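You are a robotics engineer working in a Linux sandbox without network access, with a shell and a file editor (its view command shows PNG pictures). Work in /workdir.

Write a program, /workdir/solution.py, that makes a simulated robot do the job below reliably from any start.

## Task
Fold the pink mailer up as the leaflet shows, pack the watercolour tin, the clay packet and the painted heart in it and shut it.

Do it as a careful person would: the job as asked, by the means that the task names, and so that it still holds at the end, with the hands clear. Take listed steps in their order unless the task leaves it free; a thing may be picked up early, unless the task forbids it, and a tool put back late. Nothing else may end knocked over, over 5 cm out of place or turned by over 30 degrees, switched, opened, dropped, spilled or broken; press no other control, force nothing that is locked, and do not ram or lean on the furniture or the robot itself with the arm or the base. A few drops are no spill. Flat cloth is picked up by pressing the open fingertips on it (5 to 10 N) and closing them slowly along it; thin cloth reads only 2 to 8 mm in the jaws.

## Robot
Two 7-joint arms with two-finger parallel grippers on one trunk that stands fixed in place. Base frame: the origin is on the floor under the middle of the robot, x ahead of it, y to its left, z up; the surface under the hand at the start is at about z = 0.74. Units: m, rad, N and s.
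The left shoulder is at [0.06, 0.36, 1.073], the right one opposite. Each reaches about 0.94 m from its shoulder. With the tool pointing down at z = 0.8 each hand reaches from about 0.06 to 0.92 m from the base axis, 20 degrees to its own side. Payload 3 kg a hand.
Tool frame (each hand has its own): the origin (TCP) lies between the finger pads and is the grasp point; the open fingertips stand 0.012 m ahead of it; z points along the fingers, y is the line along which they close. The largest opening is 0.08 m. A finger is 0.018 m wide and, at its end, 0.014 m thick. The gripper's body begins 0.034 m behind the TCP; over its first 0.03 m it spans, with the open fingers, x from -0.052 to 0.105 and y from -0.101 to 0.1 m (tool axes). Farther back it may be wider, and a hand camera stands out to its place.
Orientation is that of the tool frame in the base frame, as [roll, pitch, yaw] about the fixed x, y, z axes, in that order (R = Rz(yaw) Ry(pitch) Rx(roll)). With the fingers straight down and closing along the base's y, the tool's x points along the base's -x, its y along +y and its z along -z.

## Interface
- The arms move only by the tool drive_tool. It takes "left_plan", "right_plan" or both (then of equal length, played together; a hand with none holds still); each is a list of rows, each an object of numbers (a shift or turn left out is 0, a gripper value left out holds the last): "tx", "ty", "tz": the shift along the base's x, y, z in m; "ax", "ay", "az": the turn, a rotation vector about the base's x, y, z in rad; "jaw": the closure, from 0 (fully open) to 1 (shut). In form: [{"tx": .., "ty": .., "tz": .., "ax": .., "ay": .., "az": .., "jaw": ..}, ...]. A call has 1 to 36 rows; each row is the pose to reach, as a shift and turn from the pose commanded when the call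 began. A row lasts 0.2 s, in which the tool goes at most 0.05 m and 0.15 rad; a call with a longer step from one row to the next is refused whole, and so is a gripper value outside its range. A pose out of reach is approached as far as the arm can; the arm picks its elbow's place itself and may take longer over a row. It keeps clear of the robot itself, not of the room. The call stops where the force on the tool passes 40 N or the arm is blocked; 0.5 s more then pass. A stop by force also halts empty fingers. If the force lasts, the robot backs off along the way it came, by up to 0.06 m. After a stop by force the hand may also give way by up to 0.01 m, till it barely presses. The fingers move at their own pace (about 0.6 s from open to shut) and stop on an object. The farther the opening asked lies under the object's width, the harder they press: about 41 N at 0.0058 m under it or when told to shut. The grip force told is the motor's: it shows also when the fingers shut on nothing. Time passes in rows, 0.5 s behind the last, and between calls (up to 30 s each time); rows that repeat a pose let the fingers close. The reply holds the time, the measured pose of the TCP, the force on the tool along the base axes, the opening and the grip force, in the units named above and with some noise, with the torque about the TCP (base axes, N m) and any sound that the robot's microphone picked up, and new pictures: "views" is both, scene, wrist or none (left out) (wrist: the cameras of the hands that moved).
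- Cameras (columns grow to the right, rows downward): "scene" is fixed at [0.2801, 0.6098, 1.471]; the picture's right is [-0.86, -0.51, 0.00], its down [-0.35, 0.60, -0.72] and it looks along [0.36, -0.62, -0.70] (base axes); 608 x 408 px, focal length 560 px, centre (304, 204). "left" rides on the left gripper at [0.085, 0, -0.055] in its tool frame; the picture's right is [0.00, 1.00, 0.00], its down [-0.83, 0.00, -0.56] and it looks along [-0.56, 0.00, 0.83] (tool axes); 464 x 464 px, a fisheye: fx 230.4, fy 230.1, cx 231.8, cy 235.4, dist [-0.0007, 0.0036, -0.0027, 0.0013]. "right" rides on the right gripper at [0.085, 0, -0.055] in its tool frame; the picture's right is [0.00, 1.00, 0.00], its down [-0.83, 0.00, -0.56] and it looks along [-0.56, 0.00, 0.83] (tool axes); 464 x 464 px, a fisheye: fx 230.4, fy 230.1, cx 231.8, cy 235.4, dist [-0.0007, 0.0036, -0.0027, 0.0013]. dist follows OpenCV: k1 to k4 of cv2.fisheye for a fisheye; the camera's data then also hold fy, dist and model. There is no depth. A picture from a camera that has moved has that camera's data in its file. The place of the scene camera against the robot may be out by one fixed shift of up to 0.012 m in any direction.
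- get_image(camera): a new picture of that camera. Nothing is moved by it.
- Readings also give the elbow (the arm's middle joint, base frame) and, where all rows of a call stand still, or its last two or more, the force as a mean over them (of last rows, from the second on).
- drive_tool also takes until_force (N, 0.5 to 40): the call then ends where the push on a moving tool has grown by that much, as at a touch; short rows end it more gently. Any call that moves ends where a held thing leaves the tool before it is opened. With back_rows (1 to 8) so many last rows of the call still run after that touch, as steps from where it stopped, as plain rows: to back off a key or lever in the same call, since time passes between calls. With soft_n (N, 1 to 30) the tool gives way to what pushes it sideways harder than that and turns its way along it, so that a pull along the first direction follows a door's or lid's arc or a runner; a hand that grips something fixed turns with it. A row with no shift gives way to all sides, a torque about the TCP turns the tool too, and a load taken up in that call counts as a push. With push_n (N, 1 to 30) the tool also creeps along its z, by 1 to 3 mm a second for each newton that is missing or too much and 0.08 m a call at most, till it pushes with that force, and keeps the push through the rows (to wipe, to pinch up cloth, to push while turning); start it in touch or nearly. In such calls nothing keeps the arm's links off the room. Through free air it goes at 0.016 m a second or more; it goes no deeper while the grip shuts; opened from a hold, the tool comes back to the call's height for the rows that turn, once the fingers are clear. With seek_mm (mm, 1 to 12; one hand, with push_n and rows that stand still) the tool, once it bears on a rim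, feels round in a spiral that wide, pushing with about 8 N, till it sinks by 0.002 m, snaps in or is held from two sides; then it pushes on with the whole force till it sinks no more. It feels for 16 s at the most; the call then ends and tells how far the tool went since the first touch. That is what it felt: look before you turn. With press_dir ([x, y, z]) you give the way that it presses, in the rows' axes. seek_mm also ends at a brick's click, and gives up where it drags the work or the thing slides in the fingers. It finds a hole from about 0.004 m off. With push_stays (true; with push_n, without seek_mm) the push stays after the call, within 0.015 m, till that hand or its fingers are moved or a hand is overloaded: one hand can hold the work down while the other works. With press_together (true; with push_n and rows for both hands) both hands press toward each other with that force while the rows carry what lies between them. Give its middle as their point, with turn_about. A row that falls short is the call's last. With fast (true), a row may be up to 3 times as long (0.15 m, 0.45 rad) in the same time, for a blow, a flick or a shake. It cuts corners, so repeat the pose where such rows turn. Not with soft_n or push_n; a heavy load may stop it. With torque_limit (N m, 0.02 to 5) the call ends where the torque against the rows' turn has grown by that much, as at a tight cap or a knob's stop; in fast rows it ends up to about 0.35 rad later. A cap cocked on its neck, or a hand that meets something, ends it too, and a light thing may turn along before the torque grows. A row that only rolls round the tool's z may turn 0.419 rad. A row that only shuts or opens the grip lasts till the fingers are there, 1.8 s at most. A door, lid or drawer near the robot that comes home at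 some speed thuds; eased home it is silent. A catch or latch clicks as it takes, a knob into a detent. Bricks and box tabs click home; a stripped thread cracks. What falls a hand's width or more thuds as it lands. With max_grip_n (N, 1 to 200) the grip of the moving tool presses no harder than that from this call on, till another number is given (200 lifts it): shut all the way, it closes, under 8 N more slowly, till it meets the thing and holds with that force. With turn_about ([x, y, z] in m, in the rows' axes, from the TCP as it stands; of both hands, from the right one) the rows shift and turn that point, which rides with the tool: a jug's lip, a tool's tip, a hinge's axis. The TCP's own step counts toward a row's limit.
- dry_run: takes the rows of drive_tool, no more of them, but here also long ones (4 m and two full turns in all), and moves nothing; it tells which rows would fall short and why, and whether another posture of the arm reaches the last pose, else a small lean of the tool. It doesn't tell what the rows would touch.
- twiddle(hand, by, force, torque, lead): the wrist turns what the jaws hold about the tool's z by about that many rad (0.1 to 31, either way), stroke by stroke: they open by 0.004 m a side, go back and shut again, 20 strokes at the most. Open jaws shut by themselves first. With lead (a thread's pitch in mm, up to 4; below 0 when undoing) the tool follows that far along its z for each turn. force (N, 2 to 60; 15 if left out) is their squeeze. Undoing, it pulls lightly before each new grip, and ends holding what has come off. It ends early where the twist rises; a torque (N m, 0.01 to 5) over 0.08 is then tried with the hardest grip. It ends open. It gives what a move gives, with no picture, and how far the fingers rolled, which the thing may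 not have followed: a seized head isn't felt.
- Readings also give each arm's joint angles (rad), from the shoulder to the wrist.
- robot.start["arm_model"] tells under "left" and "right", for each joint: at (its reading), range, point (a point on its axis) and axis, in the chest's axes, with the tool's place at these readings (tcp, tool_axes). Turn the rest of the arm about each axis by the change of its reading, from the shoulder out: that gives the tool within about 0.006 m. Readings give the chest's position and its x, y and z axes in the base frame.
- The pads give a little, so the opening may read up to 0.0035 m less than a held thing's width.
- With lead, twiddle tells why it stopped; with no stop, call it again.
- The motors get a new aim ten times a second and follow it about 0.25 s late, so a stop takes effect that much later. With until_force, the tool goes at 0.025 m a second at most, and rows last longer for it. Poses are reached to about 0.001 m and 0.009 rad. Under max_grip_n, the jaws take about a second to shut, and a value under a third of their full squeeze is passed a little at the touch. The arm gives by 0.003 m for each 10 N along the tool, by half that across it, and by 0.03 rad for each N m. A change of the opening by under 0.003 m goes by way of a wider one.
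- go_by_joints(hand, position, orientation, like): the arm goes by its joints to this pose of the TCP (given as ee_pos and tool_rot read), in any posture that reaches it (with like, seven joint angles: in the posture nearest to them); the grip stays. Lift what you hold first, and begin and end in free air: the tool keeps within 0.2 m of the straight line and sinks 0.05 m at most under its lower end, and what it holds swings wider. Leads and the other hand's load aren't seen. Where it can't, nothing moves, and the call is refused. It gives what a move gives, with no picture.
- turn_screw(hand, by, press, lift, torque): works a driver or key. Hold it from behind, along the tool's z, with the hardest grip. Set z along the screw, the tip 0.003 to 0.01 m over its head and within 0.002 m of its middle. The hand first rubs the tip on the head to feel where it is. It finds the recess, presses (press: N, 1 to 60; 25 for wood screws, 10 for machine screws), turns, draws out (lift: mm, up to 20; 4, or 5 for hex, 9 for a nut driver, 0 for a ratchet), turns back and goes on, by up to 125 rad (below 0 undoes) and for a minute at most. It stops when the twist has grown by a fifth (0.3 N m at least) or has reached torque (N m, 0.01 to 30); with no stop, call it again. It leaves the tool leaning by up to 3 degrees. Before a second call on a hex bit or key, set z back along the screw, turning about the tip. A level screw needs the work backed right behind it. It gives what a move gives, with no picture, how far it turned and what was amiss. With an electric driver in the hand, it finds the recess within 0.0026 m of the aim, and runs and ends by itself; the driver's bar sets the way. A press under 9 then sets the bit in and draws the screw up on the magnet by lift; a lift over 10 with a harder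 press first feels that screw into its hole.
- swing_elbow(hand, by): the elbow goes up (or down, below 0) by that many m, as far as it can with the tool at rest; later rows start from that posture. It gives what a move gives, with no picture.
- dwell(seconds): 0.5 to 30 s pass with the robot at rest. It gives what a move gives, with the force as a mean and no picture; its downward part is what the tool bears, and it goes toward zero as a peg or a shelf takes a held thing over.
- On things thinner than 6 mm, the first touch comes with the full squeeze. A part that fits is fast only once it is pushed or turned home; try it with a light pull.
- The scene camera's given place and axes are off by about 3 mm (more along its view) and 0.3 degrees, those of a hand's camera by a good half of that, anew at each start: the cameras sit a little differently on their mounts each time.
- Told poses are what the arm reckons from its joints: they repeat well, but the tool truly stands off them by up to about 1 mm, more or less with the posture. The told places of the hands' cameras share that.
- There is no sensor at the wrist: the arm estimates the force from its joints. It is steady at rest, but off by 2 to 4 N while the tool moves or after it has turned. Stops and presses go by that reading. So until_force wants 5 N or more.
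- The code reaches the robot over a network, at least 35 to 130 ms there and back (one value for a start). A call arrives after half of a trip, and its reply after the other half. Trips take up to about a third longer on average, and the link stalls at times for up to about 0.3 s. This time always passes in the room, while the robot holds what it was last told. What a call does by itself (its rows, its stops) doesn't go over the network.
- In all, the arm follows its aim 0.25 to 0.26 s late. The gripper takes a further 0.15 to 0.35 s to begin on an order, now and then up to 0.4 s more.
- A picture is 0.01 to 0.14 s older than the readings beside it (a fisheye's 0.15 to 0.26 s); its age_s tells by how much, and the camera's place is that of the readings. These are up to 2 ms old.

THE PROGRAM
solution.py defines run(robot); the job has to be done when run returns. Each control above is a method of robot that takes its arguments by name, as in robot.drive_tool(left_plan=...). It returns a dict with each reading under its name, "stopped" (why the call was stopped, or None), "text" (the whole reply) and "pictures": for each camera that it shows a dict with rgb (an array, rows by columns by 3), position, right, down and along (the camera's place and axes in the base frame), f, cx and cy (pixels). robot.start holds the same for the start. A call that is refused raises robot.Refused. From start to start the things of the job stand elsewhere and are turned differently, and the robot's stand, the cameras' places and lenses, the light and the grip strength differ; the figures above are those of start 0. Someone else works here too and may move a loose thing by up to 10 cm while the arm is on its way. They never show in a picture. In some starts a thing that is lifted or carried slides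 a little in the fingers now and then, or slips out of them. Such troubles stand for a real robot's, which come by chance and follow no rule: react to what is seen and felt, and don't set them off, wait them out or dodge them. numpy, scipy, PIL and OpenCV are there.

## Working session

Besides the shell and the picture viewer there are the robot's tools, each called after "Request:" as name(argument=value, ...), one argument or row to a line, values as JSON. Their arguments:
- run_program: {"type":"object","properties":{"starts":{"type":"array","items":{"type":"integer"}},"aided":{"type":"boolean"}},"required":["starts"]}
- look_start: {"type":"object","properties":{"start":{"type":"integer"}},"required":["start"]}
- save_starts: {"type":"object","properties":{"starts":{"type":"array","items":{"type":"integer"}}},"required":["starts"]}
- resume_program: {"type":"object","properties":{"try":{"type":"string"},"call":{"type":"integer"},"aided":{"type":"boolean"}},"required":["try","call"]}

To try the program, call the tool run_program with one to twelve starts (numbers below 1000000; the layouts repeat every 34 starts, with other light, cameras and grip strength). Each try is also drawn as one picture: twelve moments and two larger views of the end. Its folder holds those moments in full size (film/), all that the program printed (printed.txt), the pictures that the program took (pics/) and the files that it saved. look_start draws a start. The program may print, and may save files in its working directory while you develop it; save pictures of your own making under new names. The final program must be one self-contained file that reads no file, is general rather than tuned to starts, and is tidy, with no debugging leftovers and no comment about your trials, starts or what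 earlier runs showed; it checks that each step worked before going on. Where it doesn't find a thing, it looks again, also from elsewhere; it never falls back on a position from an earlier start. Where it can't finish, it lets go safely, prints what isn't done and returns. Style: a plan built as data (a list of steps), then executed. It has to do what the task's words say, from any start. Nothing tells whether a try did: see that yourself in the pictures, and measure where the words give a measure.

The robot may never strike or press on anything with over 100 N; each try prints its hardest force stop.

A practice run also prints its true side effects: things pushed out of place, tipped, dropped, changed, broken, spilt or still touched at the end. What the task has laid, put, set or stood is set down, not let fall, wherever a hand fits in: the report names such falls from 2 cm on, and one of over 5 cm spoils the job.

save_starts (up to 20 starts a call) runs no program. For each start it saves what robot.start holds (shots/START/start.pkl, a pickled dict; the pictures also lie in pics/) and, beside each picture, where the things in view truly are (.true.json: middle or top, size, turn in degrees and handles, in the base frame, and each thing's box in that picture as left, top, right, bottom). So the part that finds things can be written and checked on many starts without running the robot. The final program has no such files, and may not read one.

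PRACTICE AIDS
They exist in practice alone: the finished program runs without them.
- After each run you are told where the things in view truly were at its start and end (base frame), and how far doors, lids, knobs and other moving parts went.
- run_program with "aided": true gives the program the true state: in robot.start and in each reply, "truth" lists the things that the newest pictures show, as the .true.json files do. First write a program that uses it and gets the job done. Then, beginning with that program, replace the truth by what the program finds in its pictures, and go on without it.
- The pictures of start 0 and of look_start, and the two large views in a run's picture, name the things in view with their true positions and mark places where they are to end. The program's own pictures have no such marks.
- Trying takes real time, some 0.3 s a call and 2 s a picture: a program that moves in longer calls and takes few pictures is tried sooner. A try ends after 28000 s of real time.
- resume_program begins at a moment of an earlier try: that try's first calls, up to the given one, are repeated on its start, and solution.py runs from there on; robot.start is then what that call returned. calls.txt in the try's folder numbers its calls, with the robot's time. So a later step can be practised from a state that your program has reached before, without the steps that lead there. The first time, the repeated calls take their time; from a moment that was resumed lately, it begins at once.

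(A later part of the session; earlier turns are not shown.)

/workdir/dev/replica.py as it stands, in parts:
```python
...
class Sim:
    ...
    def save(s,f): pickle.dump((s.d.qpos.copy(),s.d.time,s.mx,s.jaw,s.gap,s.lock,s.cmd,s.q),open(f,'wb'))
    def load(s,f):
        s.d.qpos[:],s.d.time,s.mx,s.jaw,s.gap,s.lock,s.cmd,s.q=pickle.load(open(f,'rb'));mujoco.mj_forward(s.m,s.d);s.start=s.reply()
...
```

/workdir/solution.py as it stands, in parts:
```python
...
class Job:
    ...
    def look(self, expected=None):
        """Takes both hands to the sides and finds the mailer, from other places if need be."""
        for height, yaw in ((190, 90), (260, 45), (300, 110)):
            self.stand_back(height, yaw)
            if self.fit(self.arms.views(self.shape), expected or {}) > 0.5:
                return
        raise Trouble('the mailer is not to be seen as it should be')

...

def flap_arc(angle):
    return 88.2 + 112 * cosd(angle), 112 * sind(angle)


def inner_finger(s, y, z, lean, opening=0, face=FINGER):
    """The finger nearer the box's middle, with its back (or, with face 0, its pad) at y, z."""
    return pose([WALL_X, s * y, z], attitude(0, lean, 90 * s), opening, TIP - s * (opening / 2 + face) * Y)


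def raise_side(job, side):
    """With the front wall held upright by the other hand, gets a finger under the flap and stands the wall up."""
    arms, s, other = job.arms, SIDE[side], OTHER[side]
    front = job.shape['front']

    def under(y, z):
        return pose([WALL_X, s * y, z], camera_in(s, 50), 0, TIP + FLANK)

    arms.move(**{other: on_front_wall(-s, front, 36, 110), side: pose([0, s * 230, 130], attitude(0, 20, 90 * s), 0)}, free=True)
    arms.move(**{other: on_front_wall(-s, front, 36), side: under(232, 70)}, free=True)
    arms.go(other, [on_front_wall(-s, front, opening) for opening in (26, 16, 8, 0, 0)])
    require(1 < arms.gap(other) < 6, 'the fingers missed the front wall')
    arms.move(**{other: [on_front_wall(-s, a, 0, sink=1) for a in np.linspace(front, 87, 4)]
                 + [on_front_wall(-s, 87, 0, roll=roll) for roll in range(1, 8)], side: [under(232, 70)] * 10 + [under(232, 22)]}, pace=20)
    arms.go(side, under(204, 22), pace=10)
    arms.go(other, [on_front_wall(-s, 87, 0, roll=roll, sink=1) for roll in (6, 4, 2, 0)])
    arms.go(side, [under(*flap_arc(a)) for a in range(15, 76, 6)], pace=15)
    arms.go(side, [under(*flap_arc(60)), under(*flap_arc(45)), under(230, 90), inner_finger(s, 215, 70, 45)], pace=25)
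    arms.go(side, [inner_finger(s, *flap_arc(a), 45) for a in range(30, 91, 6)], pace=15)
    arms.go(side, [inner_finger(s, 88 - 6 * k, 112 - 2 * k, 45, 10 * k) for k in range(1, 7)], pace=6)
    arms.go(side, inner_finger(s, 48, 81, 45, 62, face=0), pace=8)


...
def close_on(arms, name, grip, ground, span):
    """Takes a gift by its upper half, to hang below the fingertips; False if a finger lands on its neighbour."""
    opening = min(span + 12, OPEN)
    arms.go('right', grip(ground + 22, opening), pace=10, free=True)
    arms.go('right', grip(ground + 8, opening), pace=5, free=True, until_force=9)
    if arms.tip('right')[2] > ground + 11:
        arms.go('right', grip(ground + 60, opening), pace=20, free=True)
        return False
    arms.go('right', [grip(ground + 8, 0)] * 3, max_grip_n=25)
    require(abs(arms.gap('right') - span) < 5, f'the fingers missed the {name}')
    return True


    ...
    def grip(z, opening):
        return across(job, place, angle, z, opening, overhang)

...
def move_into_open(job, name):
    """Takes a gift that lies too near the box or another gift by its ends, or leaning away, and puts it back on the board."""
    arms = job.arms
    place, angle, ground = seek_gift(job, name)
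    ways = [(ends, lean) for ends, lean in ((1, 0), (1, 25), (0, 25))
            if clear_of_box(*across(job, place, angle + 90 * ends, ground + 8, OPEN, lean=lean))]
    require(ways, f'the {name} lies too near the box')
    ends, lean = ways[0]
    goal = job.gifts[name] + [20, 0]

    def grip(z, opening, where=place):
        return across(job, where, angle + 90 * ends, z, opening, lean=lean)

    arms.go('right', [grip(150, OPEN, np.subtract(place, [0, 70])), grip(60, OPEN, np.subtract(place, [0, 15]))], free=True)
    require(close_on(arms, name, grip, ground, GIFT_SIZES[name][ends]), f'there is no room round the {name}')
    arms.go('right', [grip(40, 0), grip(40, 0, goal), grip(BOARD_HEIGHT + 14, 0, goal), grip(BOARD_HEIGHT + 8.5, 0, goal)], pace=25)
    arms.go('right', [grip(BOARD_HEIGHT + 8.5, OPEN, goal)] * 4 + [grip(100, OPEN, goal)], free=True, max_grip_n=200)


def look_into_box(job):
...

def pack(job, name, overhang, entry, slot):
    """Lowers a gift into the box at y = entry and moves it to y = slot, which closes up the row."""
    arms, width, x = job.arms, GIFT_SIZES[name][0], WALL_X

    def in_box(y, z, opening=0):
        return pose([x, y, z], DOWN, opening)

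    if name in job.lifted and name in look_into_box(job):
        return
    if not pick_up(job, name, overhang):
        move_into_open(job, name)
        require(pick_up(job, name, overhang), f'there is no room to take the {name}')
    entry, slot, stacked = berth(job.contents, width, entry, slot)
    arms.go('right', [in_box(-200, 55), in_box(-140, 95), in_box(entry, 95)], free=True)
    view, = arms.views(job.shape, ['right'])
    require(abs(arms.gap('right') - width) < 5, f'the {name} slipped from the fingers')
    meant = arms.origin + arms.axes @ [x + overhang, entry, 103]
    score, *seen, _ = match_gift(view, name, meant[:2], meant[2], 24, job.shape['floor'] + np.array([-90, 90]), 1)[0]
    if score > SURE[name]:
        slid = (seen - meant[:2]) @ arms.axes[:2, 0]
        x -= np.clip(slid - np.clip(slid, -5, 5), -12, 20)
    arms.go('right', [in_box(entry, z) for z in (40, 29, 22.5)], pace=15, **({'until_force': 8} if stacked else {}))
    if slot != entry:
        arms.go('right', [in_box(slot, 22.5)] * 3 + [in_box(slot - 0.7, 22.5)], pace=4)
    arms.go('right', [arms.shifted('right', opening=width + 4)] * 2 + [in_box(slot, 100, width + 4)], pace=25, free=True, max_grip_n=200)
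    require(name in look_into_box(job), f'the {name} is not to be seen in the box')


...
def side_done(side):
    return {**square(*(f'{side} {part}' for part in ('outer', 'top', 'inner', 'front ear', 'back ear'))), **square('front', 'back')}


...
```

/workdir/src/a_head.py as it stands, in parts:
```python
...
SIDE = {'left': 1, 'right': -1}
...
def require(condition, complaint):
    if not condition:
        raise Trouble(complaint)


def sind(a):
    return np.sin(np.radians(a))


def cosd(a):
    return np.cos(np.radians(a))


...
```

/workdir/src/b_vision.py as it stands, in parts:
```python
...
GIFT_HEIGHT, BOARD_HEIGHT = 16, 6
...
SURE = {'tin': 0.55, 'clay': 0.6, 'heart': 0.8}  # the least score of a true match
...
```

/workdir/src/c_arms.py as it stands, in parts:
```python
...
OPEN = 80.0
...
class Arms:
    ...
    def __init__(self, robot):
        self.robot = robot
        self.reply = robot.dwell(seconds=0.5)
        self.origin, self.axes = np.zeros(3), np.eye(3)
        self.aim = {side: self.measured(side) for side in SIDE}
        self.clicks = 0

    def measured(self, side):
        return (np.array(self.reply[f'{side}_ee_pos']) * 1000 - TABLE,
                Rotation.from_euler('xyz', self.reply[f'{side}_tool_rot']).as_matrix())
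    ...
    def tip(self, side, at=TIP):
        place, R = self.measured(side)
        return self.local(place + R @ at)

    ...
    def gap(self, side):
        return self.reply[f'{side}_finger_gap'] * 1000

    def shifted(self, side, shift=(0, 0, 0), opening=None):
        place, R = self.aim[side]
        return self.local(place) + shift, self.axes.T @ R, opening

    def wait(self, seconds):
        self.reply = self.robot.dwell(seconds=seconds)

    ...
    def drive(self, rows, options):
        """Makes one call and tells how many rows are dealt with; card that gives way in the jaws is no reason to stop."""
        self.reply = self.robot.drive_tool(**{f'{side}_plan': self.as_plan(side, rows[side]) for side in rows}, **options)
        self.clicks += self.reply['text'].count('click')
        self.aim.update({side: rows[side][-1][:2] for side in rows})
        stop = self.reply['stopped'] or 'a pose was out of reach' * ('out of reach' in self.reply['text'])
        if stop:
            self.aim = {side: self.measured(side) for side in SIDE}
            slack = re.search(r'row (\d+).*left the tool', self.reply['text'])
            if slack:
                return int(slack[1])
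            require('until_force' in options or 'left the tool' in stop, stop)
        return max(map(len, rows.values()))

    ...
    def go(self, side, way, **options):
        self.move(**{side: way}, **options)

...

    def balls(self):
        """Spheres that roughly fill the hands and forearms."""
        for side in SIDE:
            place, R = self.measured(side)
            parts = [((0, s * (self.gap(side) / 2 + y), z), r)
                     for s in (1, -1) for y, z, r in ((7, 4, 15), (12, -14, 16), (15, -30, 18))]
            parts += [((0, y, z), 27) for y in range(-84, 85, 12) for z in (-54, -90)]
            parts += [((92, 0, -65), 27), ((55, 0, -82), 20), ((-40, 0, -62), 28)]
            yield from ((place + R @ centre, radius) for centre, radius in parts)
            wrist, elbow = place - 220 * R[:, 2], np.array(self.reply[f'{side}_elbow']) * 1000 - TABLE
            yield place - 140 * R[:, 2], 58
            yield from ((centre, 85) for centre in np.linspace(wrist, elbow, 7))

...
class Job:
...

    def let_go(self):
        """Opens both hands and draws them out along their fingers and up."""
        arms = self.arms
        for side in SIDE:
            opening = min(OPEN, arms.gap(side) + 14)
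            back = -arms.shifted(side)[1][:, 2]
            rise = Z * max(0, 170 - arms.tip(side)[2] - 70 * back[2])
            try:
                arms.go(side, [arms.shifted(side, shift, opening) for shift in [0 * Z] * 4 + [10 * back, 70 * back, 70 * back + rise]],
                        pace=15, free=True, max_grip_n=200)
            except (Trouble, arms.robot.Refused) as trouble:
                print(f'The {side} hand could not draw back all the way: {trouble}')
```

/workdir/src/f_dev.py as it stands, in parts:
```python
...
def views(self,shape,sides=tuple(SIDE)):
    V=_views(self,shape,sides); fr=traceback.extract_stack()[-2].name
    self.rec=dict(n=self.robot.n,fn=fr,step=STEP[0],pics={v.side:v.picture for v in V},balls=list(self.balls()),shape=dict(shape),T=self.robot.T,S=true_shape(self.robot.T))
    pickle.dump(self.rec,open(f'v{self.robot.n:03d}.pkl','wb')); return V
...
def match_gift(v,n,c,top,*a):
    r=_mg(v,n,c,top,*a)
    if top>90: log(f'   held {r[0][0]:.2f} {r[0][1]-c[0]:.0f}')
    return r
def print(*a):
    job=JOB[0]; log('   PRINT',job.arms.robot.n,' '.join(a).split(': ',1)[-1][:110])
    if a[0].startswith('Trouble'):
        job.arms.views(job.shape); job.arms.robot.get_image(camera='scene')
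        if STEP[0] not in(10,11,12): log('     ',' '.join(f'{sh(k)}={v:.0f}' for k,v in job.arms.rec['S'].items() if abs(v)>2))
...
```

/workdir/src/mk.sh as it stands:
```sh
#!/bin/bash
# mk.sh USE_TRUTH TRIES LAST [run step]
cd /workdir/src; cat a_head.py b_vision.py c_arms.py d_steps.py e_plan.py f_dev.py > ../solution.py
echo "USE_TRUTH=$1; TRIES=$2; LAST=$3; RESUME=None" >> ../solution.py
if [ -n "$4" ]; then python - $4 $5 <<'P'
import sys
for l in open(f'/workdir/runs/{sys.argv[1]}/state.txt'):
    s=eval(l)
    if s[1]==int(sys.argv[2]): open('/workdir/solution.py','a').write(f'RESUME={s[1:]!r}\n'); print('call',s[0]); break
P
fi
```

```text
truly, at the start (base frame, m): pink mailer middle [0.523, 0.32, 0.741], turned -81.0 degrees; watercolour tin middle [0.64, -0.05, 0.754], turned -80.0 degrees; pink mailer inside top [0.527, 0.321, 0.743], turned -81.0 degrees; clay packet middle [0.556, -0.059, 0.754], turned -89.0 degrees; painted heart middle [0.471, -0.068, 0.754], turned -74.0 degrees; pink mailer left front ear middle [0.423, 0.414, 0.741], turned to -0.0 degrees (shut 90.0, open 0.0); pink mailer left outer wall middle [0.504, 0.438, 0.741], turned to -0.0 degrees (shut 90.0, open 0.0); pink mailer left wall top middle [0.498, 0.473, 0.741], turned to 0.0 degrees (shut 90.0, open 0.0); pink mailer front wall middle [0.439, 0.306, 0.741], turned to 0.0 degrees (shut 90.0, open 0.0); pink mailer left inner wall middle [0.493, 0.507, 0.741], turned to 0.0 degrees (shut 90.0, open 0.0); pink mailer left back ear middle [0.589, 0.441, 0.741], turned to 0.0 degrees (shut 90.0, open 0.0); gift board middle [0.556, -0.059, 0.743], turned -84.0 degrees; pink mailer back wall middle [0.608, 0.334, 0.741], turned to -0.0 degrees (shut 90.0, open 0.0); pink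 mailer right front ear middle [0.458, 0.199, 0.741], turned to -0.0 degrees (shut 90.0, open 0.0); pink mailer right outer wall middle [0.543, 0.202, 0.741], turned to -0.0 degrees (shut 90.0, open 0.0); pink mailer left lid wing middle [0.675, 0.446, 0.741], turned to 0.0 degrees (shut 90.0, open 0.0)
truly, at the end (base frame, m): pink mailer middle [0.435, 0.324, 0.741], turned -68.0 degrees; watercolour tin middle [0.64, -0.05, 0.754], turned -80.0 degrees; pink mailer inside top [0.439, 0.326, 0.743], turned -68.0 degrees; clay packet middle [0.556, -0.059, 0.754], turned -89.0 degrees; painted heart middle [0.471, -0.068, 0.754], turned -74.0 degrees; pink mailer right lid wing middle [0.544, 0.26, 0.855], turned to 0.0 degrees (shut 90.0, open 0.0); pink mailer tuck flap middle [0.52, 0.358, 0.934], turned to 1.0 degrees (shut 90.0, open 0.0); pink mailer lid middle [0.506, 0.353, 0.855], turned to 1.1 degrees (shut 90.0, open 0.0); pink mailer right back ear middle [0.505, 0.252, 0.776], turned to 70.2 degrees (shut 90.0, open 0.0); pink mailer right front ear middle [0.435, 0.226, 0.776], turned to 75.4 degrees (shut 90.0, open 0.0); pink mailer right inner wall middle [0.488, 0.192, 0.785], turned to 69.9 degrees (shut 90.0, open 0.0); pink mailer left lid wing middle [0.469, 0.446, 0.855], turned to 0.1 degrees (shut 90.0, open 0.0); pink mailer back wall middle [0.491, 0.347, 0.773], turned to 78.2 degrees (shut 90.0, open 0.0); pink mailer front wall middle [0.379, 0.301, 0.772], turned to 78.5 degrees (shut 90.0, open 0.0); pink mailer right outer wall middle [0.48, 0.213, 0.747], turned to 9.6 degrees (shut 90.0, open 0.0); pink mailer right wall top middle [0.493, 0.182, 0.755], turned to 35.7 degrees (shut 90.0, open 0.0)
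truly, parts that move: pink mailer left front ear turns from 90 (shut) to 0 (open) degrees: -0 at the start, -6.7 to 128.9 on the way, 63.1 at the end; pink mailer left outer wall turns from 90 (shut) to 0 (open) degrees: -0 at the start, -0 to 5.6 on the way, 0.8 at the end; pink mailer left wall top turns from 90 (shut) to 0 (open) degrees: 0 at the start, -0.5 to 0.9 on the way, 0.9 at the end; pink mailer front wall turns from 90 (shut) to 0 (open) degrees: 0 at the start, 0 to 139.6 on the way, 78.5 at the end; pink mailer left inner wall turns from 90 (shut) to 0 (open) degrees: 0 at the start, 0 to 0.6 on the way, 0.5 at the end; pink mailer left back ear turns from 90 (shut) to 0 (open) degrees: 0 at the start, -1.4 to 125.7 on the way, 72.7 at the end; pink mailer back wall turns from 90 (shut) to 0 (open) degrees: -0 at the start, -0 to 91.1 on the way, 78.2 at the end; pink mailer right front ear turns from 90 (shut) to 0 (open) degrees: -0 at the start, -6.7 to 128.1 on the way, 75.4 at the end

start 125: the program ran to its end; ended at 660 s after 318 calls; force stops 0; side effects: none; picture: runs/043_start125/film.png
truly, at the start (base frame, m): pink mailer middle [0.553, 0.262, 0.741], turned -84.0 degrees; watercolour tin middle [0.681, -0.136, 0.754], turned -92.0 degrees; pink mailer inside top [0.557, 0.262, 0.743], turned -84.0 degrees; clay packet middle [0.597, -0.127, 0.754], turned -101.0 degrees; painted heart middle [0.511, -0.119, 0.754], turned -86.0 degrees; gift board middle [0.597, -0.127, 0.743], turned -96.0 degrees; pink mailer back wall middle [0.638, 0.27, 0.741], turned to -0.0 degrees (shut 90.0, open 0.0); pink mailer left back ear middle [0.626, 0.378, 0.741], turned to 0.0 degrees (shut 90.0, open 0.0); flower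 centre middle [0.547, -0.435, 0.747], turned 0.0 degrees; flower centre middle [0.601, -0.435, 0.747], turned 0.0 degrees; pink mailer left outer wall middle [0.541, 0.381, 0.741], turned to -0.0 degrees (shut 90.0, open 0.0); flower centre middle [0.493, -0.435, 0.747], turned 0.0 degrees; tallest stem middle [0.605, -0.508, 0.827], turned -90.0 degrees; pink mailer lid middle [0.722, 0.278, 0.741], turned to -0.0 degrees (shut 90.0, open 0.0); pink mailer front wall middle [0.468, 0.254, 0.741], turned to -0.0 degrees (shut 90.0, open 0.0); flower centre middle [0.655, -0.435, 0.747], turned 0.0 degrees
truly, at the end (base frame, m): pink mailer right wall top middle [0.512, 0.094, 0.805], turned to 87.5 degrees (shut 90.0, open 0.0); pink mailer left wall top middle [0.502, 0.264, 0.805], turned to 88.4 degrees (shut 90.0, open 0.0); pink mailer right outer wall middle [0.512, 0.091, 0.773], turned to 89.6 degrees (shut 90.0, open 0.0); pink mailer left outer wall middle [0.502, 0.268, 0.773], turned to 89.6 degrees (shut 90.0, open 0.0); pink mailer right inner wall middle [0.512, 0.098, 0.774], turned to 91.8 degrees (shut 90.0, open 0.0); pink mailer left inner wall middle [0.502, 0.26, 0.774], turned to 90.9 degrees (shut 90.0, open 0.0); gift board middle [0.597, -0.127, 0.743], turned -96.0 degrees; pink mailer lid middle [0.508, 0.179, 0.802], turned to 92.0 degrees (shut 90.0, open 0.0); pink mailer tuck flap middle [0.456, 0.176, 0.772], turned to 87.4 degrees (shut 90.0, open 0.0); pink mailer front wall middle [0.451, 0.176, 0.773], turned to 86.9 degrees (shut 90.0, open 0.0); flower centre middle [0.493, -0.435, 0.747], turned 0.0 degrees; flower centre middle [0.547, -0.435, 0.747], turned 0.0 degrees; flower centre middle [0.601, -0.435, 0.747], turned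 0.0 degrees
truly, parts that move: pink mailer back wall turns from 90 (shut) to 0 (open) degrees: -0 at the start, -0 to 90.9 on the way, 90.5 at the end; pink mailer left back ear turns from 90 (shut) to 0 (open) degrees: 0 at the start, -1.4 to 125 on the way, 89.5 at the end; pink mailer left outer wall turns from 90 (shut) to 0 (open) degrees: -0 at the start, -0 to 90.4 on the way, 89.6 at the end; pink mailer lid turns from 90 (shut) to 0 (open) degrees: -0 at the start, -4.6 to 92 on the way, 92 at the end; pink mailer front wall turns from 90 (shut) to 0 (open) degrees: -0 at the start, -0 to 140 on the way, 86.9 at the end; pink mailer right back ear turns from 90 (shut) to 0 (open) degrees: 0 at the start, -1.4 to 127.4 on the way, 89.5 at the end; pink mailer left wall top turns from 90 (shut) to 0 (open) degrees: 0 at the start, -0.6 to 92.6 on the way, 88.4 at the end; pink mailer left lid wing turns from 90 (shut) to 0 (open) degrees: 0 at the start, -0.3 to 130.6 on the way, 89 at the end

start 126: the program ran to its end; ended at 631 s after 306 calls; force stops 0; side effects: none; picture: runs/043_start126/film.png
truly, at the start (base frame, m): pink mailer middle [0.613, 0.125, 0.741], turned -90.0 degrees; watercolour tin middle [0.692, -0.228, 0.754], turned -80.0 degrees; pink mailer inside top [0.617, 0.125, 0.743], turned -90.0 degrees; clay packet middle [0.608, -0.237, 0.754], turned -89.0 degrees; painted heart middle [0.522, -0.247, 0.754], turned -74.0 degrees; gift board middle [0.608, -0.237, 0.743], turned -84.0 degrees; flower centre middle [0.493, -0.535, 0.747], turned 0.0 degrees; flower centre middle [0.547, -0.535, 0.747], turned 0.0 degrees; pink mailer left front ear middle [0.529, 0.234, 0.741], turned to -0.0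 degrees (shut 90.0, open 0.0); flower centre middle [0.601, -0.535, 0.747], turned 0.0 degrees; short stem middle [0.497, -0.608, 0.807], turned -90.0 degrees; pink mailer front wall middle [0.528, 0.125, 0.741], turned to 0.0 degrees (shut 90.0, open 0.0); pink mailer left outer wall middle [0.613, 0.245, 0.741], turned to -0.0 degrees (shut 90.0, open 0.0); tallest stem middle [0.605, -0.608, 0.827], turned -90.0 degrees; shortest stem middle [0.551, -0.608, 0.797], turned -90.0 degrees; pink mailer left wall top middle [0.613, 0.28, 0.741], turned to 0.0 degrees (shut 90.0, open 0.0)
truly, at the end (base frame, m): pink mailer right wall top middle [0.498, 0.062, 0.805], turned to 88.2 degrees (shut 90.0, open 0.0); pink mailer left wall top middle [0.495, 0.233, 0.805], turned to 88.2 degrees (shut 90.0, open 0.0); pink mailer right outer wall middle [0.499, 0.059, 0.773], turned to 89.6 degrees (shut 90.0, open 0.0); pink mailer left outer wall middle [0.495, 0.236, 0.773], turned to 89.6 degrees (shut 90.0, open 0.0); pink mailer right inner wall middle [0.498, 0.066, 0.774], turned to 91.1 degrees (shut 90.0, open 0.0); pink mailer left lid wing middle [0.497, 0.225, 0.779], turned to 89.0 degrees (shut 90.0, open 0.0); pink mailer left inner wall middle [0.496, 0.229, 0.774], turned to 91.2 degrees (shut 90.0, open 0.0); pink mailer lid middle [0.497, 0.148, 0.802], turned to 91.3 degrees (shut 90.0, open 0.0); gift board middle [0.608, -0.237, 0.743], turned -84.0 degrees; pink mailer tuck flap middle [0.446, 0.147, 0.772], turned to 88.2 degrees (shut 90.0, open 0.0); pink mailer front wall middle [0.441, 0.147, 0.773], turned to 86.5 degrees (shut 90.0, open 0.0); yellow napkin middle [0.858, 0.531, 0.764], its own corners [[0.891, 0.517, 0.744], [0.93, 0.454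, 0.751], [0.776, 0.581, 0.741], [0.87, 0.596, 0.74]], 21% lying open
truly, parts that move: pink mailer left front ear turns from 90 (shut) to 0 (open) degrees: -0 at the start, -7.9 to 129.2 on the way, 89.4 at the end; pink mailer front wall turns from 90 (shut) to 0 (open) degrees: 0 at the start, 0 to 140.3 on the way, 86.5 at the end; pink mailer left outer wall turns from 90 (shut) to 0 (open) degrees: -0 at the start, -0 to 90.4 on the way, 89.6 at the end; pink mailer left wall top turns from 90 (shut) to 0 (open) degrees: 0 at the start, -0.6 to 92.2 on the way, 88.2 at the end; pink mailer left inner wall turns from 90 (shut) to 0 (open) degrees: 0 at the start, 0 to 109.5 on the way, 91.2 at the end; pink mailer left back ear turns from 90 (shut) to 0 (open) degrees: 0 at the start, -1.4 to 125.3 on the way, 89.5 at the end; pink mailer back wall turns from 90 (shut) to 0 (open) degrees: -0 at the start, -0 to 91.2 on the way, 91.2 at the end; pink mailer right front ear turns from 90 (shut) to 0 (open) degrees: -0 at the start, -7.9 to 130.2 on the way, 89.4 at the end
```

```bash
cd /workdir && python dev/S.py 043 | cut -c1-1200
```

```text
02:46
043_start112 | RT=91/89 | LT=91/89 | lid=86/91 | OK | 17:END 636.2
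043_start116 | RT=91/89 | LT=91/89 | lid=86 | OK | 17:END 637.3
043_start117 | RT=91/88 | 8:!! 173 lock_side 854 ['stopped in row 3 (left hand): the held thing left the tool; the commanded pose is now the measured one'] | LT=91/89 | 11:!! 225 pick_up 979 ['stopped in row 2 (right hand): the held thing left the tool; the commanded pose is now the measured one'] | 11:PRINT 228 the clay slipped from the fingers | 11:box tin:4..47 @45,-327,14 | 11:held 0.55 -5 | lid=86/91 | OK | 17:END 700.5
043_start118 | RT=90/89 | LT=91/90 | 11:!! 230 pack 1040 ['stopped in row 11 (right hand): the held thing left the tool; the commanded pose is now the measured one'] | 11:PRINT 230 row 1 steps farther than a row can; nothing moved | 11:MOVED 232 clay packet [-36.  39.   0.] | 11:box tin:1..44 @27,-258,14 | lid=86/91 | OK | 17:END 680.1
043_start119 | RT=91/89 | LT=91/89 | lid=86 | OK | 17:END 634.5
043_start120 | RT=91/89 | LT=91/89 | 12:held 0.89 -4 | lid=87 | OK | 17:END 636.3
043_start121 | RT=91/89 | 8:!! 171 lock_side 854 ['stopped in row 3 (left hand): the held thing left the tool; the commanded pose is now the measured one'] | LT=90/89 | 11:!! 224 pack 1040 ['stopped in row 11 (right hand): the held thing left the tool; the commanded pose is now the measured one'] | 11:PRINT 224 row 1 steps farther than a row can; nothing moved | 11:MOVED 226 clay packet [-36.  56.   0.] | 11:box tin:3..45 @42,-275,14 | 11:!! 250 pack 1040 ['stopped in row 4 (right hand): the held thing left the tool; the commanded pose is now the measured one'] | 11:PRINT 250 row 1 steps farther than a row can; nothing moved | 11:MOVED 252 clay packet [-9. -8.  0.] | 11:MOVED 252 painted heart [ 15. -26.   0.] | 11:box tin:3..45 @30,-283,14 | 12:held 0.87 -4 | lid=86/91 | OK | 17:END 709.5
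043_start122 | RT=90/90 | LT=91/90 | 11:held 0.44 -4 | lid=86 | OK | 17:END 660.4
043_start123 | RT=91/88 | LT=91/89 | 12:PRINT 254 the heart slipped from the fingers | 12:!! 259 let_go 590 ['stopped in row 1 (right hand): the held thing left the tool; the commanded pose is now the measured one'] | lid=86/91 | OK | 17:END 670.8
043_start124 | 7:!! 140 raise_side 832 ['stopped in row 3 (right hand): the force on the tool passed its limit at 49 N (the readings are from after the stop); the commanded pose is now th | 7:PRINT 140 stopped in row 3 (right hand): the force on the tool passed its limit at 49 N (the readings are from after the | 7:RI=3 LFE=75 RT=107 RFE=81 front=87 RO=38 RBE=68 LBE=73 floor=2 x=497 y=331 | 7:MOVED 149 pink mailer [ 5. 35. -1.] | RT=66/61 | 7:PRINT 178 the tabs did not click home | 7:MOVED 180 pink mailer [-24.  -3.   0.] | 7:RBE=66 RFE=75 RO=8 RI=65 RT=37 back=83 front=80 floor=7 x=478 y=363 | RT=48/36 | 7:PRINT 218 the tabs did not click home | 7:MOVED 220 pink mailer [-21. -20.   0.] | 7:RBE=73 RFE=75 RO=9 RI=68 back=83 RT=36 front=79 LBE=73 floor=14 x=456 y=343 | RT=48/36 | 7:PRINT 257 the tabs did not click home | 7:MOVED 259 pink mailer [-19. -19.   1.] | 7:RBE=70 RFE=75 RO=9 RI=70 RT=36 back=83 front=78 LBE=73 LFE=63 floor=21 x=436 y=323 | 7:PRINT 263 fold and lock the right wall; fold and lock the left wall; bring the box within reach of both hands; pack the | 7:END 519.0
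043_start125 | 7:!! 148 lock_side 854 ['stopped in row 3 (right hand): the held thing left the tool; the commanded pose is now the measured one'] | RT=91/88 | 8:!! 174 lock_side 854 ['stopped in row 3 (left hand): the held thing left the tool; the commanded pose is now the measured one'] | LT=91/89 | clay=0.54 e28 | clay=0.73 e0 | lid=88 | OK | 17:END 659.5
043_start126 | RT=88/89 | LT=85/89 | lid=86 | OK | 17:END 631.1
```

```bash
cd /workdir && sed -n 830,832p solution.py | cut -c1-130; for r in 124 120 118; do awk '$1>=128 && $1<=142' runs/043_start$r/q.txt | grep raise_side| sed 's/ Q .*//' | cut -c1-150; grep -B2 "^7 " runs/043_start$r/log.txt | cut -c1-160; done; awk '$1>=249 && $1<=259' runs/043_start123/q.txt | sed 's/ Q .*//;s/t=.*|//' ; ls runs/043_start124/*.pkl | tr '\n' ' ' | sed 's/runs.043_start124.//g'
```

```text
    arms.go(side, [inner_finger(s, *flap_arc(a), 45) for a in range(30, 91, 6)], pace=15)
    arms.go(side, [inner_finger(s, 88 - 6 * k, 112 - 2 * k, 45, 10 * k) for k in range(1, 7)], pace=6)
    arms.go(side, inner_finger(s, 48, 81, 45, 62, face=0), pace=8)
130 raise_side:820 t=257.4 [413.2 382.1 119.1] F[3 1 1] g35.6 | [497.   89.4 141.1] F[ 1  0 -1] g0.0
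131 raise_side:821 t=260.7 [428.8 382.5  55.9] F[4 0 0] g35.6 | [489.5  76.4  70.5] F[ 5  2 -2] g0.0
132 raise_side:822 t=262.4 [428.  383.9  56. ] F[ 4  0 -1] g2.8 | [489.2  76.7  70.8] F[ 5  3 -2] g0.0
133 raise_side:824 t=265.8 [437.2 390.5  62.4] F[ 4 -1 -1] g2.8 | [488.9  76.4  23. ] F[ 4  3 -3] g0.0
134 raise_side:826 t=266.9 [437.2 390.5  62.5] F[ 4  0 -1] g2.8 | [488.8 104.5  23.1] F[ 5  3 -2] g0.0
135 raise_side:827 t=268.2 [437.6 384.   57.3] F[3 1 2] g2.8 | [488.7 104.6  23.2] F[ 7  2 -3] g0.0
136 raise_side:828 t=271.0 [437.6 384.   57.3] F[4 0 2] g2.8 | [488.4 190.8 109.7] F[ 5  2 -3] g0.0
137 raise_side:829 t=275.5 [437.3 383.5  57.3] F[2 1 5] g2.8 | [488.8  89.3  69.2] F[2 0 0] g0.0
138 raise_side:830 t=278.7 [437.6 383.9  57.3] F[2 2 4] g2.8 | [487.5 216.5 111.1] F[ 2 -1  1] g0.0
139 raise_side:831 t=281.6 [437.4 385.4  57.9] F[2 6 2] g2.8 | [489.3 226.   87.5] F[ -1 -14  21] g59.1
140 raise_side:832 t=282.9 [437.5 389.6  58.3] F[3 2 0] g2.8 | [494.5 230.3  88.4] F[ 3 -3  2] g62.2
6 fold the right ears in call=105 t=204.0
   fit q=0.92 1s x=495.0(-1.1) y=323.4(+0.2) floor=0.5(-0.1) 
7 fold and lock the right wall call=129 t=253.8
131 raise_side:820 t=256.5 [363.7 346.5 119.6] F[ 1 -1 -2] g36.0 | [447.   51.7 141.9] F[-1  0  0] g0.0
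132 raise_side:821 t=259.7 [377.7 345.4  56. ] F[ 1  1 -4] g36.0 | [437.7  40.2  70.7] F[-1  0  0] g0.0
133 raise_side:822 t=261.8 [377.8 346.5  56.2] F[ 2  0 -2] g2.8 | [438.   39.9  70.5] F[ 0  0 -1] g0.0
134 raise_side:824 t=264.9 [386.8 352.6  62.7] F[ 1  0 -5] g2.8 | [439.   39.5  22.5] F[ 0 -1  2] g0.0
135 raise_side:826 t=266.1 [386.9 352.6  62.8] F[ 1 -2 -5] g2.8 | [438.   67.4  23.1] F[ 0 -2  0] g0.0
136 raise_side:827 t=267.4 [386.6 346.   57.6] F[ 0  1 -1] g2.8 | [438.2  67.1  23.1] F[ 0 -2  0] g0.0
137 raise_side:828 t=270.2 [386.9 346.2  57.6] F[3 0 0] g2.8 | [437.3 153.2 109.3] F[-1 -2  0] g0.0
138 raise_side:829 t=274.7 [386.7 346.   57.5] F[0 0 0] g2.8 | [438.8  52.7  68.3] F[-2 -2  1] g0.0
139 raise_side:830 t=277.9 [386.7 346.2  57.5] F[2 1 0] g2.8 | [437.  179.1 110.3] F[ 0 -2  0] g0.0
140 raise_side:831 t=280.9 [386.7 346.3  57.5] F[ 2  1 -1] g2.8 | [437.7 194.9  79.5] F[-3 -3  3] g60.2
141 raise_side:832 t=282.7 [386.7 346.4  57.5] F[ 1  2 -1] g2.8 | [437.1 207.2  67.8] F[-1 -2  3] g62.6
6 fold the right ears in call=106 t=205.3
   fit q=0.84 0s x=444.2(+0.1) y=286.3(+0.1) floor=0.5(-0.1) 
7 fold and lock the right wall call=130 t=253.0
134 raise_side:820 t=261.4 [413.  329.7 119.4] F[ 0  6 -2] g35.5 | [493.   34.  141.2] F[0 1 2] g0.0
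135 raise_side:821 t=264.6 [428.4 328.5  56.4] F[-1  6 -3] g35.5 | [485.5  22.2  71.3] F[4 4 0] g0.0
136 raise_side:822 t=266.5 [428.  328.9  55.8] F[ 0  6 -3] g2.9 | [485.   22.2  71.2] F[4 4 1] g0.0
137 raise_side:824 t=269.7 [436.8 336.2  62.8] F[ 0  6 -2] g2.9 | [484.6  22.4  23. ] F[4 5 0] g0.0
138 raise_side:826 t=270.9 [437.  336.1  62.6] F[ 0  6 -3] g2.9 | [484.6  50.   22.9] F[3 4 0] g0.0
139 raise_side:827 t=272.2 [437.6 329.   57.2] F[-2  7  1] g2.9 | [484.6  49.5  22.8] F[3 4 0] g0.0
140 raise_side:828 t=275.0 [437.9 328.9  57.2] F[-1  6  0] g2.9 | [484.9 136.5 109.6] F[2 3 0] g0.0
141 raise_side:829 t=279.6 [437.6 328.6  57.1] F[-1  4  2] g2.9 | [484.4  35.5  67.8] F[-1  2  2] g0.0
142 raise_side:830 t=282.7 [437.7 329.1  57.1] F[-1  6  0] g2.9 | [484.9 161.7 110.3] F[0 1 2] g0.0
6 fold the right ears in call=108 t=209.3
   fit q=0.92 0s x=493.8(-0.2) y=268.7(-1.1) floor=-0.2(-0.2) 
7 fold and lock the right wall call=133 t=257.9
249 close_on:953  [ 508.7 -147.5   26.5] F[ 0 -1  0] g51.0
250 close_on:957  [ 508.4 -146.8   26.6] F[ 1  0 -1] g38.7
251 pick_up:979  [ 508.6 -147.3   62.3] F[ 0  0 -2] g38.7
252 pack:1040  [508.6 155.8 106.6] F[-4 -3  3] g38.7
253 views:536  [508.5 155.6 106.8] F[-4 -1  2] g7.9
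255 views:536  [508.5 155.6 106.8] F[-5 -1  2] g0.0
259 let_go:590  [508.5 155.6 106.8] F[-5 -1  3] g0.0
v005.pkl v011.pkl v015.pkl v019.pkl v023.pkl v031.pkl v053.pkl v067.pkl v081.pkl v099.pkl v105.pkl v123.pkl v129.pkl v143.pkl v150.pkl v181.pkl v190.pkl v221.pkl v229.pkl v260.pkl 
```

```bash
cd /workdir && cat dev/off.py | head -30; grep -A12 "^12 " runs/043_start123/log.txt | cut -c1-150; python - <<'P'
import pickle,glob,numpy as np
from PIL import Image
ims=[]
for f in ['runs/043_start124/v143.pkl']+[f for f in sorted(glob.glob('runs/043_start123/v2[67]*.pkl')) if pickle.load(open(f,'rb'))['fn']=='look_into_box']:
    r=pickle.load(open(f,'rb')); ims+=[np.asarray(p['rgb'],np.uint8) for p in r['pics'].values()]
Image.fromarray(np.hstack(ims)).save('pics/z.png')
P
```

```text
import pickle,glob,sys,time
for f in('a_head','b_vision','c_arms','d_steps','e_plan'): exec(open(f'/workdir/src/{f}.py').read())
np.set_printoptions(precision=1,suppress=True,linewidth=200)
def recs(run): return [pickle.load(open(f,'rb')) for f in sorted(glob.glob(f'{run}/v*.pkl'))]
def vw(r,shape=None): return [View(s,p,shape or r['shape'],r['balls']) for s,p in r['pics'].items()]
def draw(v,shape,col=(0,255,0),im=None,k=1.5):
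    if im is None:
        im=v.picture['rgb'][...,::-1].copy(); im[v.clear<.5]=im[v.clear<.5]*.75; im=cv2.resize(im,None,fx=k,fy=k,interpolation=cv2.INTER_CUBIC)
    for p in v.outline(shape): cv2.polylines(im,[np.int32(((p+.5)*k-.5)*16)],True,col,1,cv2.LINE_AA,4)
    return im
def err(e,S): return np.array([e[k]-S.get(k,np.nan) for k in('x','y','floor')])
def calib(R):
    V=sum((vw(r) for r in R[1:4]),[]); return refine(V,R[1]['shape'],{**PLACE_SPREAD,**MOUNT_SPREAD})
def show(ims,cols):
    ims=[i[::-1,::-1] for i in ims]
    while len(ims)%cols: ims.append(ims[0]*0)
    cv2.imwrite('/workdir/pics/z.png',np.vstack([np.hstack(ims[i:i+cols]) for i in range(0,len(ims),cols)]))
def refit(r,M=None):
    job=Job.__new__(Job); job.arms=Arms.__new__(Arms); job.shape={**r['shape'],**(M or {})}; q=job.fit(vw(r,job.shape),r['expected']); return job.shape,q
12 pack the painted heart call=241 t=479.4
   heart=0.99 e0
   PRINT 254 the heart slipped from the fingers
   !! 259 let_go 590 ['stopped in row 1 (right hand): the held thing left the tool; the commanded pose is now the measured one']
   fit q=0.99 0s x=517.7(-1.3) y=185.4(-0.1) floor=-0.6(+0.0) 
   box tin:28..71 clay:-9..28 heart:-76..-33 @-13,-58,11
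   fit q=0.98 0s x=518.1(-0.9) y=185.8(+0.3) floor=-0.6(+0.0) 
13 fold the tuck flap call=274 t=522.4
   fit q=0.96 0s x=518.6(-0.9) y=185.2(-0.3) floor=-0.7(-0.1) tuck=78
14 fold the left wing call=284 t=547.1
   fit q=0.95 0s x=509.5(-1.5) y=184.9(-0.6) floor=-0.7(-0.1) LW=79/78
15 fold the right wing call=294 t=575.9
   fit q=0.95 0s x=503.6(-1.4) y=185.4(-0.1) floor=-0.8(-0.2) RW=81/76
```

View /workdir/pics/z.png

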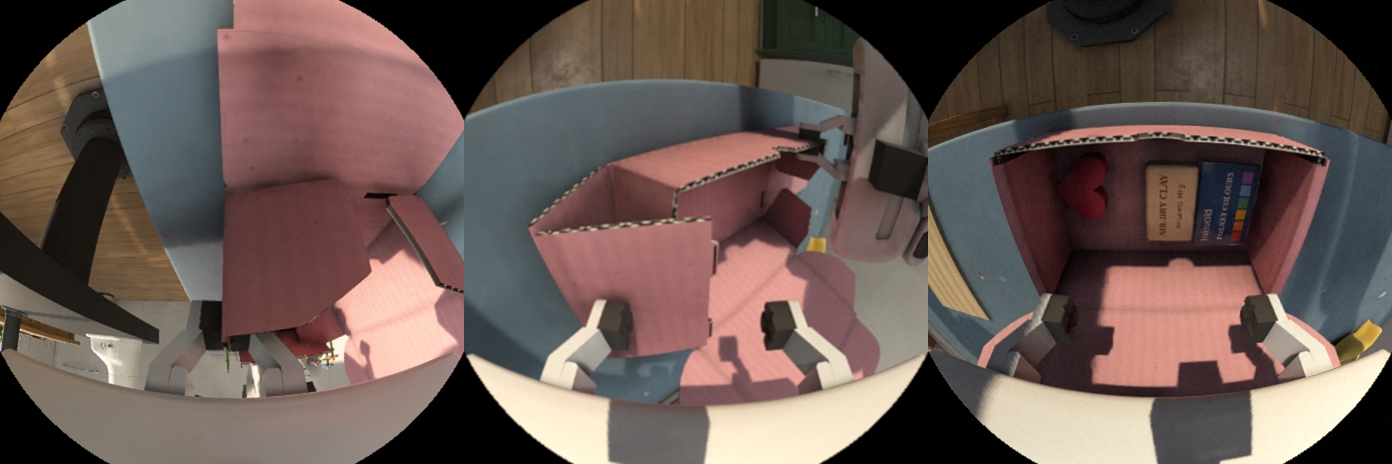

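```bash
cd /workdir && python - <<'P'
def sub(s,a,b):
    assert s.count(a)==1,(s.count(a),a); return s.replace(a,b)
p='src/d_steps.py'; s=open(p).read()
s=sub(s,'''def flap_arc(angle):
    return 88.2 + 112 * cosd(angle), 112 * sind(angle)''','''def flap_arc(angle, radius=112):
    return 88.2 + radius * cosd(angle), radius * sind(angle)''')
s=sub(s,'''    front = job.shape['front']

    def under''','''    front = job.shape['front']
    curled = job.shape[f'{side} top'] + job.shape[f'{side} inner'] > 50
    radius = 54 if curled else 112

    def under''')
s=sub(s,'''    arms.go(side, under(204, 22), pace=10)''','''    arms.go(side, under(92 + radius, 22), pace=10)''')
s=sub(s,'''    arms.go(side, [under(*flap_arc(a)) for a in range(15, 76, 6)], pace=15)''','''    arms.go(side, [under(*flap_arc(a + 10 * curled, radius)) for a in range(15, 76, 6)], pace=15)''')
s=sub(s,'''    arms.go(side, [under(*flap_arc(60)), under(*flap_arc(45)), under(230, 90),''','''    arms.go(side, [under(*flap_arc(60, radius)), under(*flap_arc(45, radius)), under(230, 0.8 * radius),''')
s=sub(s,'''    arms.go(side, [inner_finger(s, *flap_arc(a), 45) for a in range(30, 91, 6)], pace=15)
    arms.go(side, [inner_finger(s, 88 - 6 * k, 112 - 2 * k, 45, 10 * k) for k in range(1, 7)], pace=6)
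    arms.go(side, inner_finger(s, 48, 81, 45, 62, face=0), pace=8)
''','''    arms.go(side, [inner_finger(s, *flap_arc(a, np.interp(a, [54, 90], [112, 100])), 45, np.interp(a, [48, 84], [0, 74]))
                   for a in range(30, 91, 6)], pace=15)
    arms.go(side, inner_finger(s, 52, 100, 45, 74), pace=8)
    arms.go(side, inner_finger(s, 48, 81, 45, 62, face=0), pace=8)
''')
s=sub(s,'''    require(abs(arms.gap('right') - span) < 5, f'the fingers missed the {name}')
    return True''','''    require(abs(arms.gap('right') - span) < 5, f'the fingers missed the {name}')
    arms.way_back = [grip(z, 0) for z in (90, ground + 14, ground + 9)]
    return True''')
s=sub(s,'''    arms.go('right', [grip(BOARD_HEIGHT + 8.5, OPEN, goal)] * 4''','''    arms.way_back = None
    arms.go('right', [grip(BOARD_HEIGHT + 8.5, OPEN, goal)] * 4''')
a=s.index("    arms.go('right', [in_box(-200, 55), in_box(-140, 95)"); b=s.index("    require(name in look_into_box(job), f'the {name} is not to be seen")
s=s[:a]+'''    arms.go('right', in_box(-210, 50), free=True)
    x -= slide_in_hand(job, name, [x + overhang, -210, 58])
    require(abs(arms.gap('right') - width) < 5, f'the {name} slipped in the fingers')
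    arms.go('right', [in_box(-140, 86), in_box(min(entry, -15), 86), in_box(entry, 52)], pace=32)
    arms.go('right', [in_box(entry, z) for z in (40, 29, 22.5)], pace=15, **({'until_force': 8} if stacked else {}))
    if slot != entry:
        arms.go('right', [in_box(slot, 22.5)] * 3 + [in_box(slot - 0.7, 22.5)], pace=4)
    arms.way_back = None
    arms.go('right', [arms.shifted('right', opening=width + 4)] * 2 + [in_box(slot, 100, width + 4)], pace=25, free=True, max_grip_n=200)
'''+s[b:]
s=sub(s,'''def pack(job, name''','''def slide_in_hand(job, name, top):
    """How far a held gift lies along the jaws from where its top should be, beyond what does no harm."""
    arms = job.arms
    view, = arms.views(job.shape, ['right'])
    *meant, height = arms.origin + arms.axes @ top
    score, *seen, _ = match_gift(view, name, meant, height, 24, job.shape['floor'] + np.array([-90, 90]), 1)[0]
    slid = np.subtract(seen, meant) @ arms.axes[:2, 0] * (score > SURE[name])
    return np.clip(slid - np.clip(slid, -5, 5), -12, 20)


def pack(job, name''')
open(p,'w').write(s)

p='src/c_arms.py'; s=open(p).read()
s=sub(s,'''        self.clicks = 0

    def measured''','''        self.clicks = 0
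        self.way_back = None  # while the right hand carries a gift: the poses that set it down again

    def measured''')
s=sub(s,'''            if slack:
                return int(slack[1])
            require('until_force' in options or 'left the tool' in stop, stop)''','''            if slack and not self.way_back:
                return int(slack[1])
            require('until_force' in options and not slack, stop)''')
a=s.index('    def let_go(self)')
s=s[:a]+'''    def let_go(self):
        for action, arguments in ((self.arms.put_back, ()), *((self.arms.withdraw, (side,)) for side in SIDE)):
            try:
                action(*arguments)
            except (Trouble, self.arms.robot.Refused) as trouble:
                print(f'Trouble while letting go: {trouble}')


'''
s=sub(s,'''    def balls(self):''','''    def put_back(self):
        """Sets a gift that is still in the hand down where it was taken."""
        way, self.way_back = self.way_back, None
        self.wait(1)
        if way and self.gap('right') > 12:
            self.go('right', [self.shifted('right', Z * max(0, 90 - self.tip('right')[2])), *way], pace=25)

    def withdraw(self, side):
        """Opens the hand and draws it out along its fingers and up."""
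        opening = min(OPEN, self.gap(side) + 14)
        back = -self.shifted(side)[1][:, 2]
        rise = Z * max(0, 170 - self.tip(side)[2] - 70 * back[2])
        self.go(side, [self.shifted(side, shift, opening) for shift in [0 * Z] * 4 + [10 * back, 70 * back, 70 * back + rise]],
                pace=15, free=True, max_grip_n=200)

    def balls(self):''')
open(p,'w').write(s)
p='src/f_dev.py'; s=open(p).read(); s=sub(s,'top>90','top>50'); open(p,'w').write(s)
P
grep -h "left the tool" runs/04*/log.txt | grep -v PRINT| sed -E 's/.*\[.//; s/[0-9]+/N/g' | cut -c1-70| sort | uniq -c; src/mk.sh 0 1 8 043_start124 7;  python -c "import solution"
```

```text
      6    TROUBLE N stopped in row N (right hand): the held thing left the to
      3 stopped in row N (left hand): the held thing left the tool; the comman
     14 stopped in row N (right hand): the held thing left the tool; the comma
call 129
```

Request:
resume_program(
  try="043_start124",
  call=129,
  aided=true,
)

```text
start 124: the program ran to its end; ended at 376 s after 54 calls; force stops 0; side effects: none; picture: runs/044_start124/film.png
truly, at the start (base frame, m): pink mailer middle [0.523, 0.32, 0.741], turned -81.0 degrees; watercolour tin middle [0.64, -0.05, 0.754], turned -80.0 degrees; pink mailer inside top [0.527, 0.321, 0.743], turned -81.0 degrees; clay packet middle [0.556, -0.059, 0.754], turned -89.0 degrees; painted heart middle [0.471, -0.068, 0.754], turned -74.0 degrees; pink mailer left front ear middle [0.423, 0.414, 0.741], turned to -0.0 degrees (shut 90.0, open 0.0); pink mailer left outer wall middle [0.504, 0.438, 0.741], turned to -0.0 degrees (shut 90.0, open 0.0); pink mailer left wall top middle [0.498, 0.473, 0.741], turned to 0.0 degrees (shut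 90.0, open 0.0); pink mailer front wall middle [0.439, 0.306, 0.741], turned to 0.0 degrees (shut 90.0, open 0.0); pink mailer left inner wall middle [0.493, 0.507, 0.741], turned to 0.0 degrees (shut 90.0, open 0.0); pink mailer left back ear middle [0.589, 0.441, 0.741], turned to 0.0 degrees (shut 90.0, open 0.0); gift board middle [0.556, -0.059, 0.743], turned -84.0 degrees; pink mailer back wall middle [0.608, 0.334, 0.741], turned to -0.0 degrees (shut 90.0, open 0.0); pink mailer right front ear middle [0.458, 0.199, 0.741], turned to -0.0 degrees (shut 90.0, open 0.0); pink mailer right outer wall middle [0.543, 0.202, 0.741], turned to -0.0 degrees (shut 90.0, open 0.0); pink mailer left lid wing middle [0.675, 0.446, 0.741], turned to 0.0 degrees (shut 90.0, open 0.0)
truly, at the end (base frame, m): pink mailer middle [0.497, 0.324, 0.741], turned -89.0 degrees; watercolour tin middle [0.64, -0.05, 0.754], turned -80.0 degrees; pink mailer inside top [0.501, 0.324, 0.743], turned -89.0 degrees; clay packet middle [0.556, -0.059, 0.754], turned -89.0 degrees; painted heart middle [0.471, -0.068, 0.754], turned -74.0 degrees; pink mailer left lid wing middle [0.56, 0.425, 0.857], turned to 0.1 degrees (shut 90.0, open 0.0); pink mailer right lid wing middle [0.563, 0.224, 0.857], turned to 0.0 degrees (shut 90.0, open 0.0); pink mailer left wall top middle [0.496, 0.409, 0.805], turned to 89.2 degrees (shut 90.0, open 0.0); pink mailer right wall top middle [0.498, 0.238, 0.805], turned to 89.2 degrees (shut 90.0, open 0.0); pink mailer left outer wall middle [0.496, 0.412, 0.773], turned to 89.5 degrees (shut 90.0, open 0.0); pink mailer right outer wall middle [0.498, 0.235, 0.773], turned to 89.5 degrees (shut 90.0, open 0.0); pink mailer left front ear middle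 [0.463, 0.408, 0.773], turned to 89.4 degrees (shut 90.0, open 0.0); pink mailer right front ear middle [0.466, 0.238, 0.773], turned to 89.4 degrees (shut 90.0, open 0.0); pink mailer left inner wall middle [0.496, 0.405, 0.774], turned to 90.1 degrees (shut 90.0, open 0.0); pink mailer right inner wall middle [0.498, 0.242, 0.774], turned to 90.1 degrees (shut 90.0, open 0.0); pink mailer left back ear middle [0.529, 0.409, 0.774], turned to 89.4 degrees (shut 90.0, open 0.0)
truly, parts that move: pink mailer left front ear turns from 90 (shut) to 0 (open) degrees: -0 at the start, -6.7 to 128.9 on the way, 89.4 at the end; pink mailer left outer wall turns from 90 (shut) to 0 (open) degrees: -0 at the start, -0 to 90.4 on the way, 89.5 at the end; pink mailer left wall top turns from 90 (shut) to 0 (open) degrees: 0 at the start, -0.5 to 91.6 on the way, 89.2 at the end; pink mailer front wall turns from 90 (shut) to 0 (open) degrees: 0 at the start, 0 to 139.6 on the way, 86.3 at the end; pink mailer left inner wall turns from 90 (shut) to 0 (open) degrees: 0 at the start, 0 to 106.2 on the way, 90.1 at the end; pink mailer left back ear turns from 90 (shut) to 0 (open) degrees: 0 at the start, -1.4 to 125.7 on the way, 89.4 at the end; pink mailer back wall turns from 90 (shut) to 0 (open) degrees: -0 at the start, -0 to 91.2 on the way, 84.2 at the end; pink mailer right front ear turns from 90 (shut) to 0 (open) degrees: -0 at the start, -6.7 to 128.1 on the way, 89.4 at the end
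```

```bash
cd /workdir && python dev/S.py; grep -h raise_side runs/044*/q.txt | sed 's/ Q .*//' | awk 'NR==9||NR==10||NR==11||NR>19'; cat >> solution.py <<'P'
LAST=7
def PRE(job): job.look({n:job.shape[n] for n in side_done('right')})
P
```

```text
03:00
044_start124 | RT=87/90 | 8:!! 43 lock_side 867 ['stopped in row 3 (left hand): the held thing left the tool; the commanded pose is now the measured one'] | LT=91/89 | OK | 8:END 375.8
10 raise_side:842 t=280.1 [437.2 383.6  57.4] F[2 0 2] g2.8 | [488.7 190.3  72.4] F[ 1 -1 -2] g73.9
11 raise_side:844 t=281.6 [437.4 384.4  57.3] F[2 2 4] g2.8 | [488.8 225.9  73.2] F[ 2 -4  0] g73.9
12 raise_side:845 t=282.8 [437.2 384.   57.3] F[2 1 4] g2.8 | [488.6 244.4  68.6] F[ 3 -2  2] g61.9
38 raise_side:842 t=345.6 [485.7 456.5  73.2] F[-1  5 -1] g74.2 | [439.9 263.1  57.6] F[-4 -2  5] g2.8
39 raise_side:844 t=347.1 [486.3 420.7  72.9] F[0 7 1] g74.2 | [440.  262.5  57.8] F[-3 -2  6] g2.8
40 raise_side:845 t=348.3 [486.2 402.7  68.7] F[-2  4  1] g62.2 | [439.8 262.5  57.7] F[-3 -3  5] g2.8
```

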